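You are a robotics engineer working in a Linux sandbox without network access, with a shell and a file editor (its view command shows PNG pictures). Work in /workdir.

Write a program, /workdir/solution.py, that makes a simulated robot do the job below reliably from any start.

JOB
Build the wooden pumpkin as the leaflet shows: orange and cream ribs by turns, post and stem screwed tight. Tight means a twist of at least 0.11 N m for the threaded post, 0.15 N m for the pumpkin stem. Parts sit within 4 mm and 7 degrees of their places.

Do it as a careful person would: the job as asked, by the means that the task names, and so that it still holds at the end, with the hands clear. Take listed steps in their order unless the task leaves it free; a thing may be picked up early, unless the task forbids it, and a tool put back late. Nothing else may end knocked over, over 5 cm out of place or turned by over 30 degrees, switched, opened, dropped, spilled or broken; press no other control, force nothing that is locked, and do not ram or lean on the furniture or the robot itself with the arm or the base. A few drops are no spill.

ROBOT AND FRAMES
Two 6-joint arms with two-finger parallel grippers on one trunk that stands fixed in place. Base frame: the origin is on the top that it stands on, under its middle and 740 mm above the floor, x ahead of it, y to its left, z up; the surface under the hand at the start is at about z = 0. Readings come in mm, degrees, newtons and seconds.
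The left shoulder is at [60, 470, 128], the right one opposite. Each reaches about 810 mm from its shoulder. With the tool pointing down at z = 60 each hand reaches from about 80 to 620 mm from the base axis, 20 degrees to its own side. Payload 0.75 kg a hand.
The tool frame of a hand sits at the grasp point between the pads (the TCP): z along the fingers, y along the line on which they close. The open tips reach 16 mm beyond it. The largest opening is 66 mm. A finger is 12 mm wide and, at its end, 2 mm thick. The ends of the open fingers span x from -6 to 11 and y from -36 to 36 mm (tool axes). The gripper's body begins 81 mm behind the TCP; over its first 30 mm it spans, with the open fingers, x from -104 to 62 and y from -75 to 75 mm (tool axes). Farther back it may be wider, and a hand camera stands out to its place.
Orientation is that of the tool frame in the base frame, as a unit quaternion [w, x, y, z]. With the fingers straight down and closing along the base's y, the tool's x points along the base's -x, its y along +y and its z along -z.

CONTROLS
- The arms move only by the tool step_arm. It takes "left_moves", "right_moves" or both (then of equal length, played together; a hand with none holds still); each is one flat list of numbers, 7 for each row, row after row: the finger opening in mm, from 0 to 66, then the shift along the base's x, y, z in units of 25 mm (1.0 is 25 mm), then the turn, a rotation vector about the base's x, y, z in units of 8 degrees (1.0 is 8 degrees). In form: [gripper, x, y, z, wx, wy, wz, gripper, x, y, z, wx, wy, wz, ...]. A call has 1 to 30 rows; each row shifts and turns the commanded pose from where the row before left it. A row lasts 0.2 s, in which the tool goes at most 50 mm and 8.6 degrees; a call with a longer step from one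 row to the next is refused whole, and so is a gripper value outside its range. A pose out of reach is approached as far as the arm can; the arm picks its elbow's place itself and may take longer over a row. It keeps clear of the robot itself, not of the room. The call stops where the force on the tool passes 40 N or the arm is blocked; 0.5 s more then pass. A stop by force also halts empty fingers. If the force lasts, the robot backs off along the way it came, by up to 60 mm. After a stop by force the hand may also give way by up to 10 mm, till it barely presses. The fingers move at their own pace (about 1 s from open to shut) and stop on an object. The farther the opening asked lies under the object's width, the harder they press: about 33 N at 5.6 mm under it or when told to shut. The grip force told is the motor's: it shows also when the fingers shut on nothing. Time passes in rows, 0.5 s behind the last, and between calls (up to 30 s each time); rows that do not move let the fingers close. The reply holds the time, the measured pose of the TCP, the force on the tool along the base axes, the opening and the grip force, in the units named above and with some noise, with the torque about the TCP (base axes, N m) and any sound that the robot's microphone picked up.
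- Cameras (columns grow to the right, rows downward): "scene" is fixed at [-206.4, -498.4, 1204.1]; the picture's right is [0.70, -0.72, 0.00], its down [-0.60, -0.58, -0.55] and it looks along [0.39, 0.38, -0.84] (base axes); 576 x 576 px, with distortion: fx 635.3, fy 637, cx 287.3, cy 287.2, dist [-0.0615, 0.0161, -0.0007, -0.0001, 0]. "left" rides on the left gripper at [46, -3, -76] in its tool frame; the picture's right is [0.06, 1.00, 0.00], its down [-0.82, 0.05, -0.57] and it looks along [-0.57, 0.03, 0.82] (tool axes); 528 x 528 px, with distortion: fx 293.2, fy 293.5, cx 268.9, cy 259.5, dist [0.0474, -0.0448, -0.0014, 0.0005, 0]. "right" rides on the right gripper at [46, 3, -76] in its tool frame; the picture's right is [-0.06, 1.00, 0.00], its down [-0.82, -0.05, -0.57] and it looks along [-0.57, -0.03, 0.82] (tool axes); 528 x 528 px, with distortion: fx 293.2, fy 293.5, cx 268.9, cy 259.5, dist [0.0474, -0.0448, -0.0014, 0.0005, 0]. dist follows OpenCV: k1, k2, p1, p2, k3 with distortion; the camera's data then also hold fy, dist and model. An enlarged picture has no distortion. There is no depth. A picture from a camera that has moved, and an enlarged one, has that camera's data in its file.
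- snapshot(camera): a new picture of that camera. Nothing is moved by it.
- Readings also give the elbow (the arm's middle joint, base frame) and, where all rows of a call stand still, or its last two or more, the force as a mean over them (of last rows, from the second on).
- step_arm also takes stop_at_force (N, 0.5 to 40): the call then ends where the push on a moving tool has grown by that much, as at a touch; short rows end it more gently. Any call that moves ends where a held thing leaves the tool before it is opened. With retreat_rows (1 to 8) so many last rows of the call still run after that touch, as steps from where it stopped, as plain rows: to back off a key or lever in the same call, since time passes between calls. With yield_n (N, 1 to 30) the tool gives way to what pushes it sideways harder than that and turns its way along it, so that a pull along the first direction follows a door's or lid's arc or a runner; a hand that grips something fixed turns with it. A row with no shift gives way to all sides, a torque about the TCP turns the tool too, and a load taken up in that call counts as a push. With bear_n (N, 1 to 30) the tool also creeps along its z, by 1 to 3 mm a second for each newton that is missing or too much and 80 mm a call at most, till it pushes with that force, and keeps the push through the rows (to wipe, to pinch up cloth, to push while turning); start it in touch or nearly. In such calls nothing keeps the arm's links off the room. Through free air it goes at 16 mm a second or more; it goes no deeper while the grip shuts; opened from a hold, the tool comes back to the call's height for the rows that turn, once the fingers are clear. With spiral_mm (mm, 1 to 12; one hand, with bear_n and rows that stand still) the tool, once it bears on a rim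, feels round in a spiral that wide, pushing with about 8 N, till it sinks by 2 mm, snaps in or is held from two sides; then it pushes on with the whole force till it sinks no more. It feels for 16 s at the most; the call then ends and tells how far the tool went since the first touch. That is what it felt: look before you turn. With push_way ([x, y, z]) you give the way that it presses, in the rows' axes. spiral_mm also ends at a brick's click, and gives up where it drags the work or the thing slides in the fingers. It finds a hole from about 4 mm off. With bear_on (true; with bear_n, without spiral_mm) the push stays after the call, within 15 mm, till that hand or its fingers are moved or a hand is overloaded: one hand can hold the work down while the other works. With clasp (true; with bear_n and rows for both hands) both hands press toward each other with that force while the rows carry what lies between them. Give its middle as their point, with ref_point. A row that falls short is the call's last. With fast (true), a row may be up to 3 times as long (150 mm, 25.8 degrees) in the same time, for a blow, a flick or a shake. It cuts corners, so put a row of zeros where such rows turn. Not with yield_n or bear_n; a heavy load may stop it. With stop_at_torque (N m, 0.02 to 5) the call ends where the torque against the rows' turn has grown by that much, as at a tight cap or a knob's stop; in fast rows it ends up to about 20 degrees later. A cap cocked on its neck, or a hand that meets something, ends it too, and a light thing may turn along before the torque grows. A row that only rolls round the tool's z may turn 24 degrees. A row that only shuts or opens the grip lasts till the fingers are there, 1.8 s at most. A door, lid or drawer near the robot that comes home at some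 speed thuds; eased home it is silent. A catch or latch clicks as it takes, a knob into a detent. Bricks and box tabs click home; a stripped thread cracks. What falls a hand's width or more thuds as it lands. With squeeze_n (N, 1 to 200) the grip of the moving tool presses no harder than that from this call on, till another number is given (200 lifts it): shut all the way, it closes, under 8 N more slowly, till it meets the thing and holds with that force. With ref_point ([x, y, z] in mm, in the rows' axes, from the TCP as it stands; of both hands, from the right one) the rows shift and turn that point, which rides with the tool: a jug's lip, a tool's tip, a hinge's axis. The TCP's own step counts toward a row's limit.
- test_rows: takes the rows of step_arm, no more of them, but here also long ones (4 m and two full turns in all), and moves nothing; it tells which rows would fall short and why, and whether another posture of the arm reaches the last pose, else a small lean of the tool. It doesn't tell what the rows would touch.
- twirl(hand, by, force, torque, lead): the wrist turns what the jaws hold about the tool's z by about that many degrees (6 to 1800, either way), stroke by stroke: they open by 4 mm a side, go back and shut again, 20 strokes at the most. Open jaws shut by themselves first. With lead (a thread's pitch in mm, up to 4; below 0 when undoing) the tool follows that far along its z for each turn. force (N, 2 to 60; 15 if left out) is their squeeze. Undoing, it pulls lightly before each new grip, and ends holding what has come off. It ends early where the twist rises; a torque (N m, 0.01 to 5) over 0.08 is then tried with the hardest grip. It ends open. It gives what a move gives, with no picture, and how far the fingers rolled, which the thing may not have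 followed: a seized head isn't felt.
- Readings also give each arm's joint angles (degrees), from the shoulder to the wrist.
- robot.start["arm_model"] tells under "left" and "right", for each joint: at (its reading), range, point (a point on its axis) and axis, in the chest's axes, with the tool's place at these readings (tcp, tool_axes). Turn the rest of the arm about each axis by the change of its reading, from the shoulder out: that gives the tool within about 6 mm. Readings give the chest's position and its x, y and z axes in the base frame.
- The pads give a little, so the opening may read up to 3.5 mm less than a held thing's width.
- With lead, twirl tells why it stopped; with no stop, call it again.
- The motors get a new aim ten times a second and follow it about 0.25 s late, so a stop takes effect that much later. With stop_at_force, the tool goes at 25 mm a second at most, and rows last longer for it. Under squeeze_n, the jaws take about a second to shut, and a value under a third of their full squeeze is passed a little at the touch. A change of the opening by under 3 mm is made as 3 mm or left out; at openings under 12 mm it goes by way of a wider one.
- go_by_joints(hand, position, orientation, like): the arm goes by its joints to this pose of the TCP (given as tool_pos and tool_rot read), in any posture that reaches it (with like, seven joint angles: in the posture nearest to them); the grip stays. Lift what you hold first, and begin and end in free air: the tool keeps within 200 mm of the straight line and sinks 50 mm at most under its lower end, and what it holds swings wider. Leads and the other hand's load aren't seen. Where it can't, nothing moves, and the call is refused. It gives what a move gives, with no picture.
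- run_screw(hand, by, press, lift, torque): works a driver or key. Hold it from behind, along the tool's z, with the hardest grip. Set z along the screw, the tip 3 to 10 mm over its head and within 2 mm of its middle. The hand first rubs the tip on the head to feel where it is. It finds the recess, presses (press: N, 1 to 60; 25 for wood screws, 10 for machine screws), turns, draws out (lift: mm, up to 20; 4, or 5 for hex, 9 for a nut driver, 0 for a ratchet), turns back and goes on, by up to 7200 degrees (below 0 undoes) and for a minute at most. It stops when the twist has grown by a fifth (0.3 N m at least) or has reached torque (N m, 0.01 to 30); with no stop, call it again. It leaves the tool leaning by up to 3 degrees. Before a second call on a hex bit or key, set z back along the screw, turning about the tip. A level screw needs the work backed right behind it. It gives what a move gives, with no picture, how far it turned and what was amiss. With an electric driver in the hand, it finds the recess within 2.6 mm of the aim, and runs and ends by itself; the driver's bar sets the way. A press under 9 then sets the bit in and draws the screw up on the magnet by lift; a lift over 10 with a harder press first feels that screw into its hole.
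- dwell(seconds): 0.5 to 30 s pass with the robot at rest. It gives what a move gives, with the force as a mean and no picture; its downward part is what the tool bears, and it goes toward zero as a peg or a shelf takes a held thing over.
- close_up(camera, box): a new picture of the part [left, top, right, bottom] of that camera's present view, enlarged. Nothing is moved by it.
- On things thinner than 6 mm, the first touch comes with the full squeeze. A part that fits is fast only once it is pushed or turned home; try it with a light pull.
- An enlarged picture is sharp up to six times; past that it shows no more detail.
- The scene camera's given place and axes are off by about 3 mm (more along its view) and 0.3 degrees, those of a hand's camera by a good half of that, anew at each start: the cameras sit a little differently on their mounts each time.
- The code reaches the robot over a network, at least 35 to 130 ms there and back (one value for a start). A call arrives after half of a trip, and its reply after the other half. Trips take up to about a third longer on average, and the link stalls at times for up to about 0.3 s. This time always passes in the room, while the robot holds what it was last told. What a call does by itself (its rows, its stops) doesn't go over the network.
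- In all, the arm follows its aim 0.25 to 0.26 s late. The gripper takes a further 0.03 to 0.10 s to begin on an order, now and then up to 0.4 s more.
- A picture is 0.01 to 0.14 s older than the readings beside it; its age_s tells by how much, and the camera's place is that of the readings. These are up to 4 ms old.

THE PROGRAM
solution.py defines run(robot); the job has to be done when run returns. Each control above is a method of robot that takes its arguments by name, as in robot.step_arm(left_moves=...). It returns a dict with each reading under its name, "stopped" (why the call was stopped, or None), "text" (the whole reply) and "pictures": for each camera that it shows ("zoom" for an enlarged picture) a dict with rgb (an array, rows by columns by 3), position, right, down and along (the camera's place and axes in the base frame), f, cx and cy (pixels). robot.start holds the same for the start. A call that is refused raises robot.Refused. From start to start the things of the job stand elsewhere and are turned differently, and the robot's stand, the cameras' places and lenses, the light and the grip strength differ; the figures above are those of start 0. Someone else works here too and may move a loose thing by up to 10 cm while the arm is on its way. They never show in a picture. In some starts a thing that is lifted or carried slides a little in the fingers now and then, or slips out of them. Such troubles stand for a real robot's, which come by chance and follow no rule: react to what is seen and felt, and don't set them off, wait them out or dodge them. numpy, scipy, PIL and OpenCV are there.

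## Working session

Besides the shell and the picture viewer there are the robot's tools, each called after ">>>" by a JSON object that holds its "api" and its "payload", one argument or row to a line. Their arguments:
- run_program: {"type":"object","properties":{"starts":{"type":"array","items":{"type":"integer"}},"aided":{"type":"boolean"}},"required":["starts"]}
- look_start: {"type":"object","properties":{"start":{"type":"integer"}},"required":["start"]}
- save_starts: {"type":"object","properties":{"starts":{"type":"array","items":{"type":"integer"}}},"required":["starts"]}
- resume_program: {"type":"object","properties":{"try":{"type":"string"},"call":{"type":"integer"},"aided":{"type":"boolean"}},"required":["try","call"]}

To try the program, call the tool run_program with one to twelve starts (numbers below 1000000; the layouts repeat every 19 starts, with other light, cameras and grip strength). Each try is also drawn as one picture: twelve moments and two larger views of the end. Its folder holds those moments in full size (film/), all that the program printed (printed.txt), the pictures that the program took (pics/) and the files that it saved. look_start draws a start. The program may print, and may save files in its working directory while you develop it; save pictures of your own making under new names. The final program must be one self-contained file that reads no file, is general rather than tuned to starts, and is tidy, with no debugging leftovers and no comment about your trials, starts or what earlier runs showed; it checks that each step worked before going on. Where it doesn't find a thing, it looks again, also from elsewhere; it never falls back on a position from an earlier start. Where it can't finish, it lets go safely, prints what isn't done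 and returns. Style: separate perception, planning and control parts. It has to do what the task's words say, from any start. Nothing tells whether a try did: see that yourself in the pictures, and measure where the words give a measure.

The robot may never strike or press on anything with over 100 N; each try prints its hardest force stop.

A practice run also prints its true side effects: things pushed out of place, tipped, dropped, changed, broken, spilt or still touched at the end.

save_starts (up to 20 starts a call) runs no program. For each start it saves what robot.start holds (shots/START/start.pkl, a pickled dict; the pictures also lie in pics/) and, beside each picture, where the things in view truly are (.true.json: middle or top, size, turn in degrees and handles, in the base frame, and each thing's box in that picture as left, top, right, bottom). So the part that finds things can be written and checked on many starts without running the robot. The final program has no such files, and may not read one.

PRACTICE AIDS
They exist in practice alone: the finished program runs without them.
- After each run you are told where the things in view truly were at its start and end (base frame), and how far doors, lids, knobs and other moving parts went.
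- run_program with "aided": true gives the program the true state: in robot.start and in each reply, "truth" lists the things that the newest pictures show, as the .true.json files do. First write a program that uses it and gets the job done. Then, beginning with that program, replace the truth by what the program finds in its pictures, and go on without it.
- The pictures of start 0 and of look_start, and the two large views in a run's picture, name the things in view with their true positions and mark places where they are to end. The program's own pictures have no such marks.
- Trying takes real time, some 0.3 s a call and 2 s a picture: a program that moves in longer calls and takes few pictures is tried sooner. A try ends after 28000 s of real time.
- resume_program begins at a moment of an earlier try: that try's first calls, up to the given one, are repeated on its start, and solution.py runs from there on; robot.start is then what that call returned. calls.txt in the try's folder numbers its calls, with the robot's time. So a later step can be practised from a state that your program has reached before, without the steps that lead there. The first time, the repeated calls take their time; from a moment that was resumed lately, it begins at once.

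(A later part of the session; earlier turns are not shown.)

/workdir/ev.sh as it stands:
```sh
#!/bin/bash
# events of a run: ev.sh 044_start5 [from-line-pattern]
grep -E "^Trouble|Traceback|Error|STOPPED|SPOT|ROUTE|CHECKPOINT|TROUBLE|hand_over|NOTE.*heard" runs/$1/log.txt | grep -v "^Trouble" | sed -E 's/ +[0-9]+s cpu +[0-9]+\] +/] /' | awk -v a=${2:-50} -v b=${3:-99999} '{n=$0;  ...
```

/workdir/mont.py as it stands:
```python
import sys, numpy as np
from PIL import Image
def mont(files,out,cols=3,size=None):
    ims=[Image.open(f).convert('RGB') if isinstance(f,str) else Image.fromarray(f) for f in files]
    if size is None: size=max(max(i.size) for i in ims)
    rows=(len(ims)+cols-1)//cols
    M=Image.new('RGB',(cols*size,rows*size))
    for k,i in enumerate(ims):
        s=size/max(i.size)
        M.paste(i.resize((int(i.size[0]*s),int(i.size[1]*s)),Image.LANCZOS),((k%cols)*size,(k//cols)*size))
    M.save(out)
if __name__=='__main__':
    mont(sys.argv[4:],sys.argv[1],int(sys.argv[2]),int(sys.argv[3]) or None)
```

>>> {"api": "run_program", "payload": {
  "starts": [211,212,213,216,219,221],
  "aided": true
}}

```text
start 211: the program ran to its end; ended at 1707 s after 1384 calls; force stops 0; side effects: none; picture: runs/049_start211/film.png
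truly, at the start (base frame, mm): round pumpkin base middle [260.0, -64.0, 19.0], turned -83.0 degrees; orange rib middle [414.0, 403.0, 78.0], turned 149.0 degrees; cream rib middle [368.0, 327.0, 78.0], turned 149.0 degrees; orange rib middle [391.0, 365.0, 78.0], turned 149.0 degrees; cream rib middle [500.0, -279.0, 78.0], turned -143.0 degrees; orange rib middle [474.0, -243.0, 78.0], turned -143.0 degrees; cream rib middle [346.0, 289.0, 78.0], turned 149.0 degrees; orange rib middle [526.0, -314.0, 78.0], turned -143.0 degrees; cream rib middle [553.0, -349.0, 78.0], turned -143.0 degrees; green crown middle [232.0, 92.0, 11.0], turned -92.0 degrees; wooden leaf middle [182.0, -272.0, 43.0], turned -161.0 degrees; wooden leaf middle [197.0, -314.0, 43.0], turned -161.0 degrees; threaded post middle [318.0, 255.0, 81.0], turned 59.0 degrees; pumpkin stem middle [335.0, -230.0, 22.0], turned 70.0 degrees; short rib rack middle [508.0, -300.0, 11.0], turned -53.0 degrees; long rib rack middle [363.0, 330.0, 11.0], turned -121.0 degrees
truly, at the end (base frame, mm): round pumpkin base middle [260.0, -65.0, 19.0], turned -84.0 degrees; orange rib middle [300.0, -16.0, 80.0], turned 50.0 degrees; cream rib middle [266.0, -128.0, 80.0], turned -84.0 degrees; orange rib middle [211.0, -25.0, 80.0], turned 141.0 degrees; cream rib middle [323.0, -59.0, 80.0], turned 6.0 degrees; orange rib middle [309.0, -105.0, 80.0], turned -39.0 degrees; cream rib middle [254.0, -2.0, 80.0], turned 96.0 degrees; orange rib middle [220.0, -114.0, 80.0], turned -129.0 degrees; cream rib middle [197.0, -71.0, 80.0], turned -175.0 degrees; green crown middle [259.0, -65.0, 153.0], turned -39.0 degrees; wooden leaf middle [293.0, -93.0, 184.0], turned -39.0 degrees; wooden leaf middle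 [225.0, -37.0, 184.0], turned 141.0 degrees; threaded post middle [260.0, -65.0, 99.0], turned -73.0 degrees; pumpkin stem middle [260.0, -65.0, 186.0], turned 102.0 degrees; leaf pane middle [330.0, -989.0, 66.0], turned 0.0 degrees; leaf pane middle [330.0, -1037.0, 66.0], turned 0.0 degrees
Trouble: the post slipped out of the left hand.
Trouble: the right arm stopped: SABOTAGE orange rib at [ 461. -256.   26.].
Trouble: the cream rib slipped out of the left hand.
BUILT
[]

start 212: the program ran to its end; ended at 2229 s after 1747 calls; force stops 1, the hardest at 55 N; side effects: none; picture: runs/049_start212/film.png
truly, at the start (base frame, mm): round pumpkin base middle [241.0, -21.0, 19.0], turned -103.0 degrees; orange rib middle [259.0, 379.0, 78.0], turned -144.0 degrees; cream rib middle [311.0, 307.0, 78.0], turned -144.0 degrees; orange rib middle [285.0, 343.0, 78.0], turned -144.0 degrees; cream rib middle [372.0, -285.0, 78.0], turned 173.0 degrees; orange rib middle [378.0, -242.0, 78.0], turned 173.0 degrees; cream rib middle [337.0, 272.0, 78.0], turned -144.0 degrees; orange rib middle [367.0, -329.0, 78.0], turned 173.0 degrees; cream rib middle [361.0, -373.0, 78.0], turned 173.0 degrees; green crown middle [250.0, 140.0, 11.0], turned -90.0 degrees; wooden leaf middle [192.0, -281.0, 43.0], turned -172.0 degrees; wooden leaf middle [198.0, -324.0, 43.0], turned -172.0 degrees; threaded post middle [357.0, 232.0, 81.0], turned 126.0 degrees; pumpkin stem middle [209.0, -186.0, 22.0], turned 104.0 degrees; short rib rack middle [363.0, -306.0, 11.0], turned -97.0 degrees; leaf block middle [218.0, -299.0, 11.0], turned -82.0 degrees
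truly, at the end (base frame, mm): round pumpkin base middle [241.0, -21.0, 19.0], turned -103.0 degrees; orange rib middle [295.0, 13.0, 80.0], turned 32.0 degrees; cream rib middle [180.0, -7.0, 80.0], turned 168.0 degrees; orange rib middle [207.0, 32.0, 80.0], turned 123.0 degrees; cream rib middle [303.0, -35.0, 80.0], turned -13.0 degrees; orange rib middle [186.0, -53.0, 80.0], turned -148.0 degrees; cream rib middle [255.0, 40.0, 80.0], turned 77.0 degrees; orange rib middle [275.0, -75.0, 80.0], turned -58.0 degrees; cream rib middle [228.0, -83.0, 80.0], turned -103.0 degrees; green crown middle [241.0, -22.0, 153.0], turned -58.0 degrees; wooden leaf middle [264.0, -60.0, 184.0], turned -58.0 degrees; wooden leaf middle [218.0, 15.0, 184.0], turned 122.0 degrees; threaded post middle [241.0, -21.0, 99.0], turned -175.0 degrees; pumpkin stem middle [241.0, -21.0, 186.0], turned 96.0 degrees; leaf pane middle [280.0, -939.0, 66.0], turned 0.0 degrees; leaf pane middle [280.0, -987.0, 66.0], turned 0.0 degrees
Trouble: the orange rib slipped out of the left hand.
Trouble: the left arm stopped: SABOTAGE orange rib at [269. 325.  27.].
Trouble: the orange rib slipped out of the right hand.
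Trouble: the orange rib slipped out of the right hand.
Trouble: the left arm can't go straight there.
Trouble: the left arm can't go straight there.
Trouble: the cream rib slipped out of the right hand.
Trouble: the cream rib slipped out of the right hand.
Trouble: the crown slipped out of the left hand.
Trouble: the right arm stopped: stopped in row 1 (right hand): the force on the tool passed its limit at 55 N (the readings are from after the stop); the commanded pose is now the measured one.
Trouble: the right arm stopped: SABOTAGE leaf at [250. -52. 175.].
BUILT
[]

start 213: the program ran to its end; ended at 1042 s after 636 calls; force stops 0; side effects: none; picture: runs/049_start213/film.png
truly, at the start (base frame, mm): round pumpkin base middle [226.0, -47.0, 19.0], turned -63.0 degrees; orange rib middle [405.0, 426.0, 78.0], turned 164.0 degrees; cream rib middle [381.0, 341.0, 78.0], turned 164.0 degrees; orange rib middle [393.0, 383.0, 78.0], turned 164.0 degrees; cream rib middle [474.0, -237.0, 78.0], turned -168.0 degrees; orange rib middle [465.0, -194.0, 78.0], turned -168.0 degrees; cream rib middle [369.0, 298.0, 78.0], turned 164.0 degrees; orange rib middle [483.0, -280.0, 78.0], turned -168.0 degrees; cream rib middle [492.0, -324.0, 78.0], turned -168.0 degrees; green crown middle [303.0, 141.0, 11.0], turned -120.0 degrees; wooden leaf middle [113.0, -254.0, 43.0], turned 180.0 degrees; wooden leaf middle [113.0, -298.0, 43.0], turned 180.0 degrees; threaded post middle [351.0, 258.0, 81.0], turned 74.0 degrees; pumpkin stem middle [214.0, -215.0, 22.0], turned 63.0 degrees; long rib rack middle [375.0, 343.0, 11.0], turned -106.0 degrees; short rib rack middle [472.0, -260.0, 11.0], turned -78.0 degrees
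truly, at the end (base frame, mm): round pumpkin base middle [225.0, -44.0, 19.0], turned -63.0 degrees; orange rib middle [405.0, 426.0, 78.0], turned 164.0 degrees; cream rib middle [381.0, 341.0, 78.0], turned 164.0 degrees; orange rib middle [393.0, 383.0, 78.0], turned 164.0 degrees; cream rib middle [474.0, -237.0, 78.0], turned -168.0 degrees; orange rib middle [465.0, -194.0, 78.0], turned -168.0 degrees; cream rib middle [369.0, 298.0, 78.0], turned 164.0 degrees; orange rib middle [483.0, -280.0, 78.0], turned -168.0 degrees; cream rib middle [492.0, -324.0, 78.0], turned -168.0 degrees; green crown middle [303.0, 141.0, 11.0], turned -120.0 degrees; wooden leaf middle [113.0, -254.0, 43.0], turned 180.0 degrees; wooden leaf middle [113.0, -298.0, 43.0], turned 180.0 degrees; threaded post middle [259.0, -38.0, 34.0], turned -179.0 degrees; pumpkin stem middle [214.0, -215.0, 22.0], turned 63.0 degrees; leaf pane middle [280.0, -939.0, 66.0], turned 0.0 degrees; leaf pane middle [280.0, -987.0, 66.0], turned 0.0 degrees
Trouble: the left arm stopped: SABOTAGE post at [230. -46.  53.].
Trouble: the post slipped out of the left hand.
Trouble: the post is not where it was.
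Trouble: the post is not to be seen.
Trouble: the post is not to be seen.
Trouble: the post is not to be seen.
Trouble: the post is not to be seen.
NOT DONE: the post, orange rib 1, orange rib 2, orange rib 3, orange rib 4, cream rib 1, cream rib 2, cream rib 3, cream rib 4, the crown, the stem, lining up the crown, leaf 1, leaf 2, the last look
[]

start 216: the program ran to its end; ended at 1579 s after 1249 calls; force stops 0; side effects: none; picture: runs/049_start216/film.png
truly, at the start (base frame, mm): round pumpkin base middle [259.0, -73.0, 19.0], turned -82.0 degrees; orange rib middle [352.0, 451.0, 78.0], turned 178.0 degrees; cream rib middle [348.0, 363.0, 78.0], turned 178.0 degrees; orange rib middle [350.0, 407.0, 78.0], turned 178.0 degrees; cream rib middle [477.0, -283.0, 78.0], turned -151.0 degrees; orange rib middle [455.0, -244.0, 78.0], turned -151.0 degrees; cream rib middle [346.0, 319.0, 78.0], turned 178.0 degrees; orange rib middle [498.0, -321.0, 78.0], turned -151.0 degrees; cream rib middle [520.0, -360.0, 78.0], turned -151.0 degrees; green crown middle [154.0, 123.0, 11.0], turned -98.0 degrees; wooden leaf middle [245.0, -310.0, 43.0], turned -177.0 degrees; wooden leaf middle [248.0, -354.0, 43.0], turned -177.0 degrees; threaded post middle [338.0, 276.0, 81.0], turned 88.0 degrees; pumpkin stem middle [102.0, -202.0, 22.0], turned 74.0 degrees; short rib rack middle [482.0, -305.0, 11.0], turned -61.0 degrees; leaf block middle [270.0, -331.0, 11.0], turned -87.0 degrees
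truly, at the end (base frame, mm): round pumpkin base middle [261.0, -75.0, 19.0], turned -84.0 degrees; orange rib middle [268.0, -138.0, 80.0], turned -83.0 degrees; cream rib middle [301.0, -26.0, 80.0], turned 52.0 degrees; orange rib middle [254.0, -12.0, 80.0], turned 96.0 degrees; cream rib middle [222.0, -125.0, 80.0], turned -128.0 degrees; orange rib middle [198.0, -82.0, 80.0], turned -174.0 degrees; cream rib middle [211.0, -35.0, 80.0], turned 142.0 degrees; orange rib middle [324.0, -68.0, 80.0], turned 7.0 degrees; cream rib middle [311.0, -115.0, 80.0], turned -39.0 degrees; green crown middle [261.0, -76.0, 153.0], turned -86.0 degrees; wooden leaf middle [264.0, -120.0, 184.0], turned -86.0 degrees; wooden leaf middle [258.0, -32.0, 184.0], turned 94.0 degrees; threaded post middle [261.0, -75.0, 99.0], turned -83.0 degrees; pumpkin stem middle [261.0, -75.0, 186.0], turned 53.0 degrees; turkey wing middle [267.0, 820.0, 27.0], turned -180.0 degrees; turkey feet middle [386.0, 830.0, 25.0], turned -90.0 degrees
Trouble: the right arm stopped: SABOTAGE orange rib at [ 439. -238.   32.].
Trouble: the right arm stopped: SABOTAGE orange rib at [ 483. -316.   23.].
Trouble: the cream rib slipped out of the left hand.
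BUILT
[]

start 219: the program ran to its end; ended at 1709 s after 1360 calls; force stops 0; side effects: none; picture: runs/049_start219/film.png
truly, at the start (base frame, mm): round pumpkin base middle [249.0, -43.0, 19.0], turned -65.0 degrees; orange rib middle [366.0, 402.0, 78.0], turned -144.0 degrees; cream rib middle [418.0, 331.0, 78.0], turned -144.0 degrees; orange rib middle [392.0, 367.0, 78.0], turned -144.0 degrees; cream rib middle [477.0, -382.0, 78.0], turned 153.0 degrees; orange rib middle [497.0, -343.0, 78.0], turned 153.0 degrees; cream rib middle [444.0, 295.0, 78.0], turned -144.0 degrees; orange rib middle [458.0, -421.0, 78.0], turned 153.0 degrees; cream rib middle [438.0, -461.0, 78.0], turned 153.0 degrees; green crown middle [170.0, 175.0, 11.0], turned -90.0 degrees; wooden leaf middle [177.0, -318.0, 43.0], turned -143.0 degrees; wooden leaf middle [203.0, -353.0, 43.0], turned -143.0 degrees; threaded post middle [464.0, 256.0, 81.0], turned 126.0 degrees; pumpkin stem middle [349.0, -212.0, 22.0], turned 97.0 degrees; long rib rack middle [412.0, 327.0, 11.0], turned -54.0 degrees; leaf block middle [209.0, -322.0, 11.0], turned -53.0 degrees
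truly, at the end (base frame, mm): round pumpkin base middle [249.0, -43.0, 19.0], turned -65.0 degrees; orange rib middle [190.0, -22.0, 80.0], turned 160.0 degrees; cream rib middle [307.0, -17.0, 80.0], turned 25.0 degrees; orange rib middle [271.0, 16.0, 80.0], turned 70.0 degrees; cream rib middle [192.0, -70.0, 80.0], turned -155.0 degrees; orange rib middle [228.0, -103.0, 80.0], turned -110.0 degrees; cream rib middle [223.0, 14.0, 80.0], turned 115.0 degrees; orange rib middle [309.0, -66.0, 80.0], turned -20.0 degrees; cream rib middle [276.0, -101.0, 80.0], turned -65.0 degrees; green crown middle [249.0, -43.0, 153.0], turned -18.0 degrees; wooden leaf middle [291.0, -57.0, 184.0], turned -19.0 degrees; wooden leaf middle [207.0, -30.0, 184.0], turned 162.0 degrees; threaded post middle [249.0, -43.0, 99.0], turned 55.0 degrees; pumpkin stem middle [249.0, -43.0, 186.0], turned 131.0 degrees; long rib rack middle [409.0, 328.0, 11.0], turned -54.0 degrees; leaf block middle [208.0, -325.0, 11.0], turned -54.0 degrees
Trouble: the left arm stopped: SABOTAGE orange rib at [206.  41.  46.].
Trouble: the right arm stopped: SABOTAGE cream rib at [ 411. -436.   39.].
Trouble: the cream rib slipped out of the right hand.
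Trouble: the cream rib slipped out of the right hand.
Trouble: the cream rib slipped out of the right hand.
Trouble: the right arm stopped: SABOTAGE stem at [237. -23. 180.].
BUILT
[]

start 221: the program ran to its end; ended at 1918 s after 1545 calls; force stops 0; side effects: none; picture: runs/049_start221/film.png
truly, at the start (base frame, mm): round pumpkin base middle [236.0, -41.0, 19.0], turned -71.0 degrees; orange rib middle [451.0, 400.0, 78.0], turned -156.0 degrees; cream rib middle [487.0, 320.0, 78.0], turned -156.0 degrees; orange rib middle [469.0, 360.0, 78.0], turned -156.0 degrees; cream rib middle [437.0, -299.0, 78.0], turned 171.0 degrees; orange rib middle [444.0, -255.0, 78.0], turned 171.0 degrees; cream rib middle [505.0, 279.0, 78.0], turned -156.0 degrees; orange rib middle [430.0, -342.0, 78.0], turned 171.0 degrees; cream rib middle [423.0, -386.0, 78.0], turned 171.0 degrees; green crown middle [307.0, 140.0, 11.0], turned -59.0 degrees; wooden leaf middle [168.0, -264.0, 43.0], turned -163.0 degrees; threaded post middle [517.0, 237.0, 81.0], turned 114.0 degrees; pumpkin stem middle [287.0, -211.0, 22.0], turned 84.0 degrees; leaf block middle [197.0, -278.0, 11.0], turned -73.0 degrees; long rib rack middle [481.0, 317.0, 11.0], turned -66.0 degrees; short rib rack middle [427.0, -319.0, 11.0], turned -99.0 degrees
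truly, at the end (base frame, mm): round pumpkin base middle [237.0, -41.0, 19.0], turned -71.0 degrees; orange rib middle [181.0, -11.0, 80.0], turned 154.0 degrees; cream rib middle [217.0, 19.0, 80.0], turned 109.0 degrees; orange rib middle [265.0, 16.0, 80.0], turned 64.0 degrees; cream rib middle [257.0, -101.0, 80.0], turned -71.0 degrees; orange rib middle [293.0, -69.0, 80.0], turned -26.0 degrees; cream rib middle [297.0, -21.0, 80.0], turned 19.0 degrees; orange rib middle [208.0, -98.0, 80.0], turned -116.0 degrees; cream rib middle [177.0, -63.0, 80.0], turned -161.0 degrees; green crown middle [236.0, -41.0, 153.0], turned -25.0 degrees; wooden leaf middle [275.0, -60.0, 184.0], turned -25.0 degrees; wooden leaf middle [195.0, -23.0, 184.0], turned 155.0 degrees; threaded post middle [237.0, -41.0, 99.0], turned -116.0 degrees; pumpkin stem middle [237.0, -41.0, 186.0], turned 135.0 degrees; leaf pane middle [330.0, -939.0, 66.0], turned 0.0 degrees; leaf pane middle [330.0, -987.0, 66.0], turned 0.0 degrees
Trouble: the orange rib slipped out of the left hand.
Trouble: the cream rib slipped out of the left hand.
Trouble: the right arm stopped: SABOTAGE cream rib at [176. -58.  29.].
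Trouble: the crown slipped out of the left hand.
Trouble: the right arm stopped: SABOTAGE leaf at [ 207. -292.   36.].
Trouble: the leaf does not show in the right hand.
Trouble: the leaf does not show in the right hand.
BUILT
[]
```

```bash
cd /workdir && ./ev.sh 049_start213 50 260 | head -30; grep -E "confirm.*post|TRUE threaded" runs/049_start213/log.txt | head -40 | cut -c1-150
```

```text
[ 51] CHECKPOINT s00 call 51
[ 51] ROUTE post [('left', 1.9, [0.0, 0.0, 114.0], 30)]
[ 89] STOPPED step_arm SABOTAGE post at [230. -46.  53.]
[100] ROUTE post [('left', 1.0, [0.0, 0.0, 114.0], 30)]
[131] STOPPED step_arm stopped in row 2 (left hand): the held thing left the tool; the commanded pose is now the measured one
[195] SPOT right post askew [ 551. -252.   68.] 50 true ([259.0, -38.0, 34.0], 90, [22.0, 46.0])
[195] ROUTE post [('right', 10.9, [8.0, 0.0, 75.0], 75)]
[202] TROUBLE in pick : the post is not where it was
[  0     0s cpu   0]       TRUE threaded post (351, 258, 81, 74, 0)
[ 61   135s cpu  21]       TRUE threaded post (351, 258, 81, 75, 0)
[ 62   136s cpu  21]       TRUE threaded post (351, 258, 83, 75, 0)
[ 63   136s cpu  21]       TRUE threaded post (351, 258, 86, 75, 0)
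[ 64   138s cpu  21]       TRUE threaded post (351, 258, 88, 75, 0)
[ 65   138s cpu  21]       TRUE threaded post (351, 258, 93, 75, 0)
[ 67   140s cpu  21]       TRUE threaded post (351, 258, 97, 75, 0)
[ 68   142s cpu  21]       TRUE threaded post (350, 258, 108, 75, 0)
[ 71   148s cpu  21]       TRUE threaded post (228, -45, 127, 177, 1)
[ 77   159s cpu  22]       TRUE threaded post (228, -46, 128, 178, 0)
[ 78   160s cpu  22]       TRUE threaded post (226, -47, 128, 178, 1)
[ 80   162s cpu  22]       TRUE threaded post (226, -44, 126, 178, 1)
[ 81   162s cpu  22]       TRUE threaded post (227, -46, 131, 178, 0)
[ 82   164s cpu  22]       TRUE threaded post (227, -46, 129, 178, 1)
[ 83   164s cpu  22]       TRUE threaded post (227, -46, 127, 179, 1)
[ 89   168s cpu  22]       TRUE threaded post (226, -47, 104, 174, 0)
[ 90   169s cpu  22]       TRUE threaded post (225, -47, 134, 173, 1)
[ 92   175s cpu  22]       TRUE threaded post (277, 419, 271, 121, 43)
[ 94   184s cpu  22]       TRUE threaded post (277, 419, 270, 122, 43)
[101   190s cpu  23]       TRUE threaded post (233, -42, 100, 168, 5)
[107   201s cpu  24]       TRUE threaded post (232, -40, 106, 168, 5)
[108   202s cpu  24]       TRUE threaded post (231, -40, 109, 168, 5)
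[109   203s cpu  24]       TRUE threaded post (231, -40, 111, 168, 5)
[113   206s cpu  24]       TRUE threaded post (228, -44, 117, 167, 3)
[114   206s cpu  24]       TRUE threaded post (227, -42, 114, 167, 2)
[121   211s cpu  24]       TRUE threaded post (227, -43, 119, 167, 0)
[123   213s cpu  24]       TRUE threaded post (225, -45, 120, 167, 0)
[128   216s cpu  25]       TRUE threaded post (226, -43, 125, 167, 0)
[129   217s cpu  25]       TRUE threaded post (224, -44, 128, 167, 0)
[131   219s cpu  25]       TRUE threaded post (259, -38, 34, -179, 90)
[161   262s cpu  32]    confirm ['right', 'scene'] post 0.0 askew [229.51 -45.79  48.52] 0
[181   302s cpu  50]    confirm ['right', 'scene'] post 0.0 askew [229.51 -45.79  48.52] 0
[186   310s cpu  50]    confirm ['left', 'scene'] post 0.0  [229.51 -45.79  48.52] 0
[189   310s cpu  55]    confirm ['left', 'scene'] post 0.0 askew [229.51 -45.79  48.52] 0
[195   320s cpu  60]    confirm ['right', 'scene'] post 0.85 askew [ 596.3  -235.44   27.51] 50
[228   371s cpu  67]    confirm ['right', 'scene'] post 0.0 askew [ 596.3  -235.44   27.51] 50
[234   382s cpu  71]    confirm ['left', 'scene'] post 0.0 askew [ 596.3  -235.44   27.51] 50
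[240   390s cpu  76]    confirm ['right', 'scene'] post 0.0 askew [ 596.3  -235.44   27.51] 50
[251   410s cpu  83]    confirm ['right', 'scene'] post 0.0 askew [ 596.3  -235.44   27.51] 50
[256   418s cpu  84]    confirm ['left', 'scene'] post 0.0  [ 596.3  -235.44   27.51] 50
```

```bash
cd /workdir && W=150 ./ev.sh 049_start212 50 | grep -v "CHECKPOINT\|SPOT scene" | head -70
```

```text
[ 53] ROUTE post [('left', 1.0, [0.0, 0.0, 114.0], 20)]
[319] ROUTE orange rib [('left', 0.9, [-8.0, 0.0, 117.0], 10)]
[360] STOPPED step_arm SABOTAGE orange rib at [297.   2.  57.]
[360] TROUBLE in hover : the orange rib slipped out of the left hand
[391] SPOT left orange rib askew [291.   3.  79.] 0 true ([295.0, 13.0, 80.0], 0, [8.0, 152.0])
[391] ROUTE orange rib [('left', 1.1, [-8.0, 0.0, 117.0], 10)]
[454] ROUTE orange rib [('left', 2.1, [-8.0, 0.0, 117.0], 10)]
[469] STOPPED step_arm SABOTAGE orange rib at [269. 325.  27.]
[469] TROUBLE in pick : the left arm stopped: SABOTAGE orange rib at [269. 325.  27.]
[478] ROUTE orange rib [('left', 1.8, [-8.0, -0.0, 117.0], 10)]
[520] ROUTE orange rib [('right', 1.8, [-8.0, 0.0, 117.0], 20)]
[544] STOPPED step_arm SABOTAGE orange rib at [ 363. -255.   50.]
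[544] TROUBLE in hover : the orange rib slipped out of the right hand
[570] SPOT right stem  [ 149. -177.   10.] 96 true ([155.0, -166.0, 11.0], 97, [-9.0, 30.0])
[576] SPOT right orange rib askew [ 248. -262.   26.] 99 true ([255.0, -250.0, 23.0], 99, [-8.0, 53.0])
[576] ROUTE orange rib [('right', 10.4, [22.0, -14.0, 27.0], 90), ('left', 2.0, [-8.0, 0.0, 117.0], 30)]
[598] hand_over orange rib
[690] ROUTE orange rib [('right', 0.5, [-8.0, 0.0, 117.0], 10)]
[718] STOPPED step_arm SABOTAGE orange rib at [ 352. -344.   51.]
[718] TROUBLE in hover : the orange rib slipped out of the right hand
[748] SPOT right orange rib askew [ 250. -268.   40.] 57 true ([254.0, -256.0, 40.0], 57, [-1.0, 82.0])
[748] ROUTE orange rib [('right', 11.9, [7.0, 14.0, 107.0], 90), ('left', 1.7, [-8.0, 0.0, 117.0], 10)]
[771] hand_over orange rib
[800] TROUBLE in hover : the left arm can't go straight there
[800] TROUBLE in withdraw : the left arm can't go straight there
[806] ROUTE orange rib [('left', 0.0, [-6.0, -0.0, 118.0], 10), ('right', 9.9, [25.0, 0.0, 86.0], 55)]
[806] hand_over orange rib
[864] ROUTE cream rib [('left', 3.7, [-8.0, 0.0, 117.0], 10)]
[932] ROUTE cream rib [('left', 0.9, [-8.0, 0.0, 117.0], 10)]
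[989] ROUTE cream rib [('right', 1.1, [-8.0, 0.0, 117.0], 10)]
[1015] STOPPED step_arm SABOTAGE cream rib at [ 355. -302.   50.]
[1015] TROUBLE in hover : the cream rib slipped out of the right hand
[1025] ROUTE cream rib [('right', 1.0, [-8.0, 0.0, 117.0], 0)]
[1091] ROUTE cream rib [('right', 1.1, [-8.0, 0.0, 117.0], 10)]
[1108] STOPPED step_arm SABOTAGE cream rib at [ 345. -387.   36.]
[1108] TROUBLE in pick : the cream rib slipped out of the right hand
[1118] ROUTE cream rib [('right', 1.2, [-8.0, 0.0, 117.0], 20)]
[1172] ROUTE crown [('left', 3.5, [2.0, -4.0, 20.0], 30)]
[1196] STOPPED step_arm SABOTAGE crown at [244. 127.  27.]
[1196] TROUBLE in hover : the crown slipped out of the left hand
[1216] SPOT left crown  [260. 102.  10.] 0 true ([263.0, 113.0, 11.0], 0, [0.0, 21.0])
[1216] ROUTE crown [('left', 3.5, [-2.0, 4.0, 20.0], 30)]
[1287] ROUTE stem [('right', 14.5, [7.0, 0.0, 14.0], 105), ('left', 1.0, [0.0, 0.0, 25.0], 20)]
[1305] STOPPED step_arm stopped in row 1 (right hand): the force on the tool passed its limit at 55 N (the readings are from after the stop); the comm
[1305] TROUBLE in pick : the right arm stopped: stopped in row 1 (right hand): the force on the tool passed its limit at 55 N (the readings are from a
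[1314] ROUTE stem [('right', 14.7, [7.0, 0.0, 14.0], 105), ('left', 1.0, [0.0, 0.0, 25.0], 20)]
[1338] hand_over stem
[1579] ROUTE leaf [('right', 0.9, [20.0, 0.0, 35.0], 0)]
[1630] STOPPED step_arm SABOTAGE leaf at [250. -52. 175.]
[1637] ROUTE leaf [('right', 0.8, [20.0, 0.0, 35.0], 0)]
[1676] ROUTE leaf [('right', 2.1, [20.0, 0.0, 35.0], 20)]
```

```bash
cd /workdir && d=runs/049_start213/pics; ls $d | grep png | awk -F_ '$1>130 && $1<215' | tr '\n' ' '; awk '{n=$0; gsub(/^\[ */,"",n); n=n+0; if(n>=100 && n<=160) print}' runs/049_start213/log.txt | grep -vE "rims|NOTE|TRUE" | cut -c1-170 | head -40
```

```text
133_zoom.png 134_zoom.png 135_zoom.png 142_zoom.png 143_zoom.png 144_zoom.png 149_zoom.png 150_zoom.png 151_zoom.png 164_zoom.png 165_zoom.png 166_zoom.png 167_zoom.png 168_zoom.png 169_zoom.png 171_scene.png 172_zoom.png 175_scene.png 176_zoom.png 179_scene.png 180_zoom.png 183_right.png 184_zoom.png 185_scene.png 186_zoom.png 187_zoom.png 190_left.png 191_zoom.png 192_scene.png 194_right.png 195_zoom.png 196_scene.png 198_left.png 199_zoom.png 200_scene.png 203_right.png 204_zoom.png 205_scene.png 206_zoom.png 207_zoom.png 209_left.png 210_zoom.png 211_zoom.png 212_zoom.png 213_scene.png 214_zoom.png [100   184s cpu  23]   fit f0100_56 stem:0.93 | stem[ 1.  -0.   0.  -0.   0.  17.4]
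[100   184s cpu  23]    confirm ['scene'] stem 0.93  [ 217.84 -216.05    0.  ] 0
[100   184s cpu  23]    ROUTE post [('left', 1.0, [0.0, 0.0, 114.0], 30)]
[100   184s cpu  23] hover left base
[106   199s cpu  24]   fit f0106_57 post:0.75/0.36/0.66 base:0.90/0.00/0.88 | pads[-3.1 -0.4 -1.   1.7 -4.3  0.8] left[ 3.1 -0.1  1.2  0.2 -1.3  0.2] base[ 0.7  1.5 -0.  
[106   199s cpu  24]    gauge [12.14  1.82  6.54] [-1.02 -5.66  0.24] sup 0.71 [-3.25 -0.5  -0.78  1.64 -4.76  0.84]
[112   203s cpu  24]   fit f0112_58 post:0.84/0.62/0.58 base:0.90/0.00/0.88 | pads[-2.5 -0.1  3.6  0.8 -4.8  0.1] left[-0.5  0.4 -0.8  0.4 -0.2 -0.1] base[-0.2 -0.9 -0.  
[112   203s cpu  24]    gauge [11.45  4.75 13.38] [-0.91 -5.38  0.31] sup 0.74 [-6.02 -0.69  2.62  2.47 -9.52  0.9 ]
[120   209s cpu  24]   fit f0120_59 post:0.81/0.66/0.62 base:0.90/0.00/0.88 | pads[-0.9  0.3  5.5  0.4 -3.6  0.4] left[-1.3 -0.3 -0.9 -0.1  1.  -0.2] base[-0.5 -0.8  0.  
[120   209s cpu  24]    gauge [ 5.32  1.61 10.74] [-0.66 -2.43 -0.23] sup 0.74 [ -7.79  -0.68   7.89   2.88 -13.13   1.26]
[127   214s cpu  25]   fit f0127_60 post:0.95/0.74/0.83 base:0.91/0.20/0.88 | pads[-3.4  0.3  7.6  0.4 -0.3 -0.2] left[-0.8 -0.2 -0.2 -0.1  0.4 -0.1]
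[127   214s cpu  25]    gauge [0.24 0.63 7.31] [ 0.33 -0.47  0.74] sup 0.91 [-12.87  -0.79  14.53   3.33 -13.46   1.06]
[131   219s cpu  25] STOPPED step_arm stopped in row 2 (left hand): the held thing left the tool; the commanded pose is now the measured one
[131   219s cpu  25] recover
[131   219s cpu  25] withdraw left
[133   222s cpu  25] withdraw right
[137   239s cpu  25] take_stock
[138   239s cpu  25]   fit f0138_61 base:0.93 | 
[138   239s cpu  25]    confirm ['scene'] base 0.89  [228.97 -44.94  24.  ] 0
[139   239s cpu  25]   fit f0139_62 rack:0.93 rib:0.94 rib:0.94 rib:0.93 rib:0.96 | 
[139   239s cpu  25]    confirm ['scene'] long rack 0.94  [379.2 342.4  -0. ] 0
[140   239s cpu  25]   fit f0140_63 rack:0.93 rib:0.94 rib:0.94 rib:0.94 rib:0.91 | 
[140   239s cpu  25]    confirm ['scene'] short rack 0.93  [ 475.54 -261.16   -0.  ] 0
[141   239s cpu  25]   fit f0141_64 block:0.89 leaf:0.93 leaf:0.93 | 
[141   239s cpu  25]    confirm ['scene'] leaf block 0.92  [ 140.29 -276.89   -0.  ] 0
[142   239s cpu  25]   fit f0142_65 crown:0.93 | 
[142   239s cpu  25]    confirm ['scene'] crown 0.92  [307.07 140.15  -0.  ] 0
[143   239s cpu  25]   fit f0143_66 stem:0.93 | stem[-0.4  0.   0.  -0.   0.  -2.1]
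[143   239s cpu  25]    confirm ['scene'] stem 0.93  [ 217.45 -216.2     0.  ] 0
[146   241s cpu  26]   fit f0146_67 rack:0.93 rib:0.75 rib:0.87 rib:0.93 rib:0.95 post:0.11 | 
[150   248s cpu  26]   fit f0150_68 rack:0.93 rib:0.75 rib:0.87 rib:0.93 rib:0.95 post:0.11 | 
[154   254s cpu  26]   fit f0154_69 rack:0.93 rib:0.75 rib:0.87 rib:0.93 rib:0.95 post:0.13 | post[ 0.2  0.1 -0.9 -0.2  0.  -0. ]
[158   262s cpu  27]   fit f0158_70 rack:0.81 rib:0.00 rib:0.00 rib:0.00 rib:0.00 post:0.08 | long rack[ 1.5 -1.8  0.   0.   0.  -0.4]
```

```bash
cd /workdir && d=runs/049_start213/pics; python3 mont.py m.jpg 3 500 $d/164_zoom.png $d/183_right.png $d/185_scene.png $d/186_zoom.png $d/190_left.png $d/194_right.png
```

```text
(no output)
```

View /workdir/m.jpg

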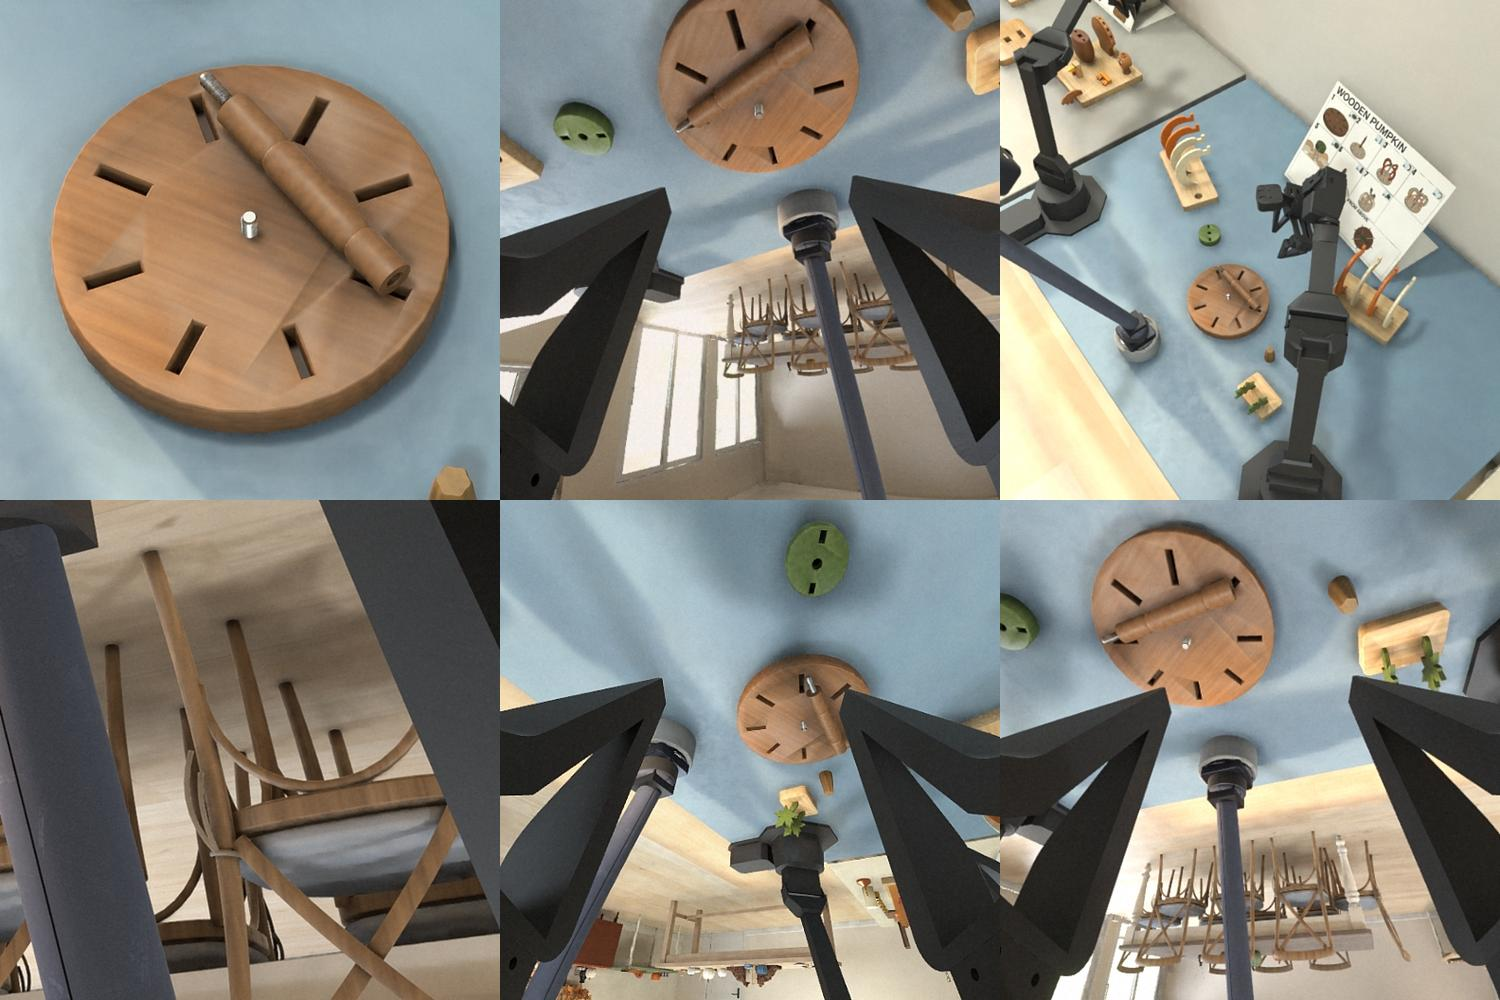

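```bash
cd /workdir && cat p1.py | head -40; cat p8.py | head -70; cat runs/049_start213/pics/164_zoom.json | head -c 700
```

```text
import sys,time; exec(''.join(open(f).read() for f in sorted(__import__('glob').glob('src/[a-y]_*.py'))))
import pickle,glob,json
np.set_printoptions(precision=2,suppress=True,linewidth=200)
def say(*a): print(*a)
class R: pass
def offline(s):
    r=R(); r.start=pickle.load(open(f'shots/{s}/start.pkl','rb')); c=Job(r); w=c.world
    T=[t for f in glob.glob(f'shots/{s}/pics/*.true.json') for t in json.load(open(f))['things']]
    names={'round pumpkin base':w.base,'long rib rack':w.holders[0],'short rib rack':w.holders[1],'leaf block':w.holders[2],'green crown':w.crown,'pumpkin stem':w.stem}
    for t in T:
        if t['name'] in names:
            W=shift(*t['centre'])@turn(z=t['yaw']); n=t['name']
            names[n].frame.local=W@shift(z=5) if 'base' in n else W@turn(z=-90)@shift(z=-11) if 'rack' in n or 'block' in n else W@shift(z=-t['size'][2]/2)
            if names[n] in w.missing: w.missing.remove(names[n])
    return c
if __name__=='__main__':
  for s in map(int,sys.argv[1:]):
    c=offline(s); w=c.world; t0=time.time(); out=[]
    def do(part,onto,seats):
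        if w.carrier(part) in w.missing: out.append(part.name+':?')
        else:
            try:
                r=c.planner.route(part,[onto.world()@x for x in seats],None); out.append(f"{part.name}:"+'>'.join(f"{p.arm.side[0]}{p.cost:.1f}/{180-tilt(p.grasp.place):.0f}" for p in r))
            except Trouble as e: out.append(part.name+':FAIL')
        part.frame.parent,part.frame.local=onto.frame,seats[0]; w.mounted[part]=seats[0]
        if part in w.missing: w.missing.remove(part)
        if part.kind.round or part is w.crown: down(part)
    def down(part):
        out.append(str([(l.arm.side[0],round(float(l.cost),1)) for l in c.planner.legs(part,[g for g in part.kind.grasps if g.cost==0],[part.world()],LIFT)[:1]]))
    do(w.post,w.base,[np.eye(4)])
    sl=c.share_seats()
    for r in sorted(w.ribs,key=lambda r:r.material!='orange'): do(r,w.base,[sl[r]])
    do(w.crown,w.post,[turn(z=bearing(sl[r][:3,3])+3)@shift(z=118) for r in w.ribs if r.material=='orange'])
    do(w.stem,w.post,[shift(z=139)]); down(w.crown)
    for k,l in enumerate(w.leaves): do(l,w.crown,[LEAF_SEATS[k]])
    print(s,' '.join(out).replace('orange rib:','').replace('cream rib:',''),f'{time.time()-t0:.0f}s',flush=True)
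exec(open('p3.py').read().split("if __name__=='__main__':\n    c=ck")[0])
import time,sys
def render(c,cam,frame,true):
    v=copy.copy(cam.lens); v.frame=frame; v.masks={}
    w=c.world; ahead=inverse(frame.world()); items=[]
    for b in w.bodies()+[true]:
        if carry(ahead@b.world(),b.shape.middle)[2]<b.shape.radius/2: continue
        for g in b.shape.facets:
            for f in g: items.append((length(carry(ahead@b.world(),f)).mean()+(60 if b.material in('pine',) or b is w.base.body else 0),b.material,v.project(f,b.world())))
    for *m,r in c.eyes.balls():
        if carry(ahead,m)[2]>1.2*r: items.append((length(carry(ahead,m)),None,v.project(m)+circle(0.8*r*v.scale(m))))
    names=list(View.COLOURS); im=np.zeros(v.rgb.shape[:2],np.uint8)
    for _,m,p in sorted(items,key=lambda x:-x[0]): cv2.fillPoly(im,[np.round(p).astype(np.int32)],names.index(m) if m else 99)
    for k,n in enumerate(names): v.masks[n]=cv2.GaussianBlur((im==k).astype(np.float32),(0,0),0.7)*0.9
    v.masks['cream']=np.maximum(v.masks['cream'],0.6*v.masks['pine']); v.masks['bark']=np.maximum(v.masks['bark'],0.4*v.masks['walnut']); v.masks['walnut']=np.maximum(v.masks['walnut'],0.4*v.masks['bark'])
    v.im=im; return v
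def drop(w,part,rng):
    bodies=w.bodies(without=[part])[3:]; pts=part.body.shape.points[::7]
    while True:
        at=(part.holder or w.base).world()[:3,3] if rng.random()<0.5 else w.base.world()[:3,3]
        p=pose(Rotation.random(random_state=rng).as_matrix(),[*(at[:2]+rng.normal(size=2)*60),0])@shift(*-part.body.shape.middle)
        for z in range(260,0,-2):
            q=carry(shift(z=z)@p,pts)
            if q[:,2].min()<1 or min(b.shape.distance(carry(inverse(b.world()),q)).min() for b in bodies)<1: break
        if q[:,2].min()<(40 if part.body.shape.radius>60 else 200): return shift(z=z)@p
def err(part,a,b):
    if part.kind.threaded or part.kind.slots:
        e=lambda a,b:length(carry(a,[[0,0,0],[0,0,part.body.shape.high[2]]])-carry(b,[[0,0,0],[0,0,part.body.shape.high[2]]])).max()
        return min(e(a,b),e(a@part.kind.rests[1],b)) if part.kind.slots else e(a,b)
    return length(carry(a,part.kind.points)-carry(b,part.kind.points)).max()
def cases(n,seed=0):
    rng=np.random.default_rng(seed)
    for k in range(n):
        run=['043_start2','043_start3','043_start16','042_start7'][k%4]; which=['rib','rib','leaf','rib','stem','rib','crown','post','leaf'][k%9]
        name={'rib':'s0%d'%rng.integers(1,9),'leaf':'s12','stem':'s10','crown':'s09','post':'s00'}[which]
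        c=ck(run,name); w=c.world
        part={'rib':next((r for r in rng.permutation(w.ribs) if r not in w.mounted),None),'leaf':w.leaves[0],'stem':w.stem,'crown':w.crown,'post':w.post}[which]
        true=drop(w,part,rng); w.lose(part); part.frame.put(shift(*rng.normal(size=2)*25,40)@true)
        for a in c.arms: a.joints=c.parks[a][0]; a.fix=np.eye(4); a.tool.local=a.chain.tool(a.joints); a.gap=66
        yield c,part,true
if __name__=='__main__':
    good=[]
    for k,(c,part,true) in enumerate(cases(int(sys.argv[1]))):
        middle=carry(part.world(),part.body.shape.middle)[:2]; arm=c.nearest(c.arms,middle)
        vs=c.lookouts(arm,middle) if hasattr(c,'lookouts') else c.vantages(arm,ground_spots(middle,(60,60),30),arm.joints,distances=(300,360),facing=from_above)
        if not len(vs): print(k,part.name,'no vantage'); continue
        arm.joints=vs[0]; arm.tool.local=arm.chain.tool(arm.joints); tb=Body(part.body.shape,Frame(true),part.material)
        rng=np.random.default_rng(k)
        views=[render(c,c.eyes.cameras[arm],Frame(arm.eye.world()@from_twist(rng.normal(size=6)*[1,1,1,.3,.3,.3])),tb),render(c,c.eyes.scene,c.eyes.scene.frame,tb)]; views[0].frame=arm.eye
        t=time.time(); f=c.eyes.search_askew(views,part,(middle,(190,190))); t=time.time()-t
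        es=[err(part,p,true) for _,p in f]; i=next((i for i,e in enumerate(es) if e<12),None); good.append(i is not None and i<6)
        print(k,part.name,carry(true,part.body.shape.middle).round(),f't {t:.1f} rank',i,'scores',round(f[0][0],2),i is not None and round(f[i][0],2),'err',round(es[0]),round(min(es)),flush=True)
    print(np.mean(good))
{"position": [-152.2, -613.8, 1223.8], "right": [0.7877, -0.6161, 0.0], "down": [-0.508, -0.6496, -0.5657], "along": [0.3485, 0.4456, -0.8246], "f": 3236.7, "cx": 406.6, "cy": -5.7, "age_s": 0.044}
```

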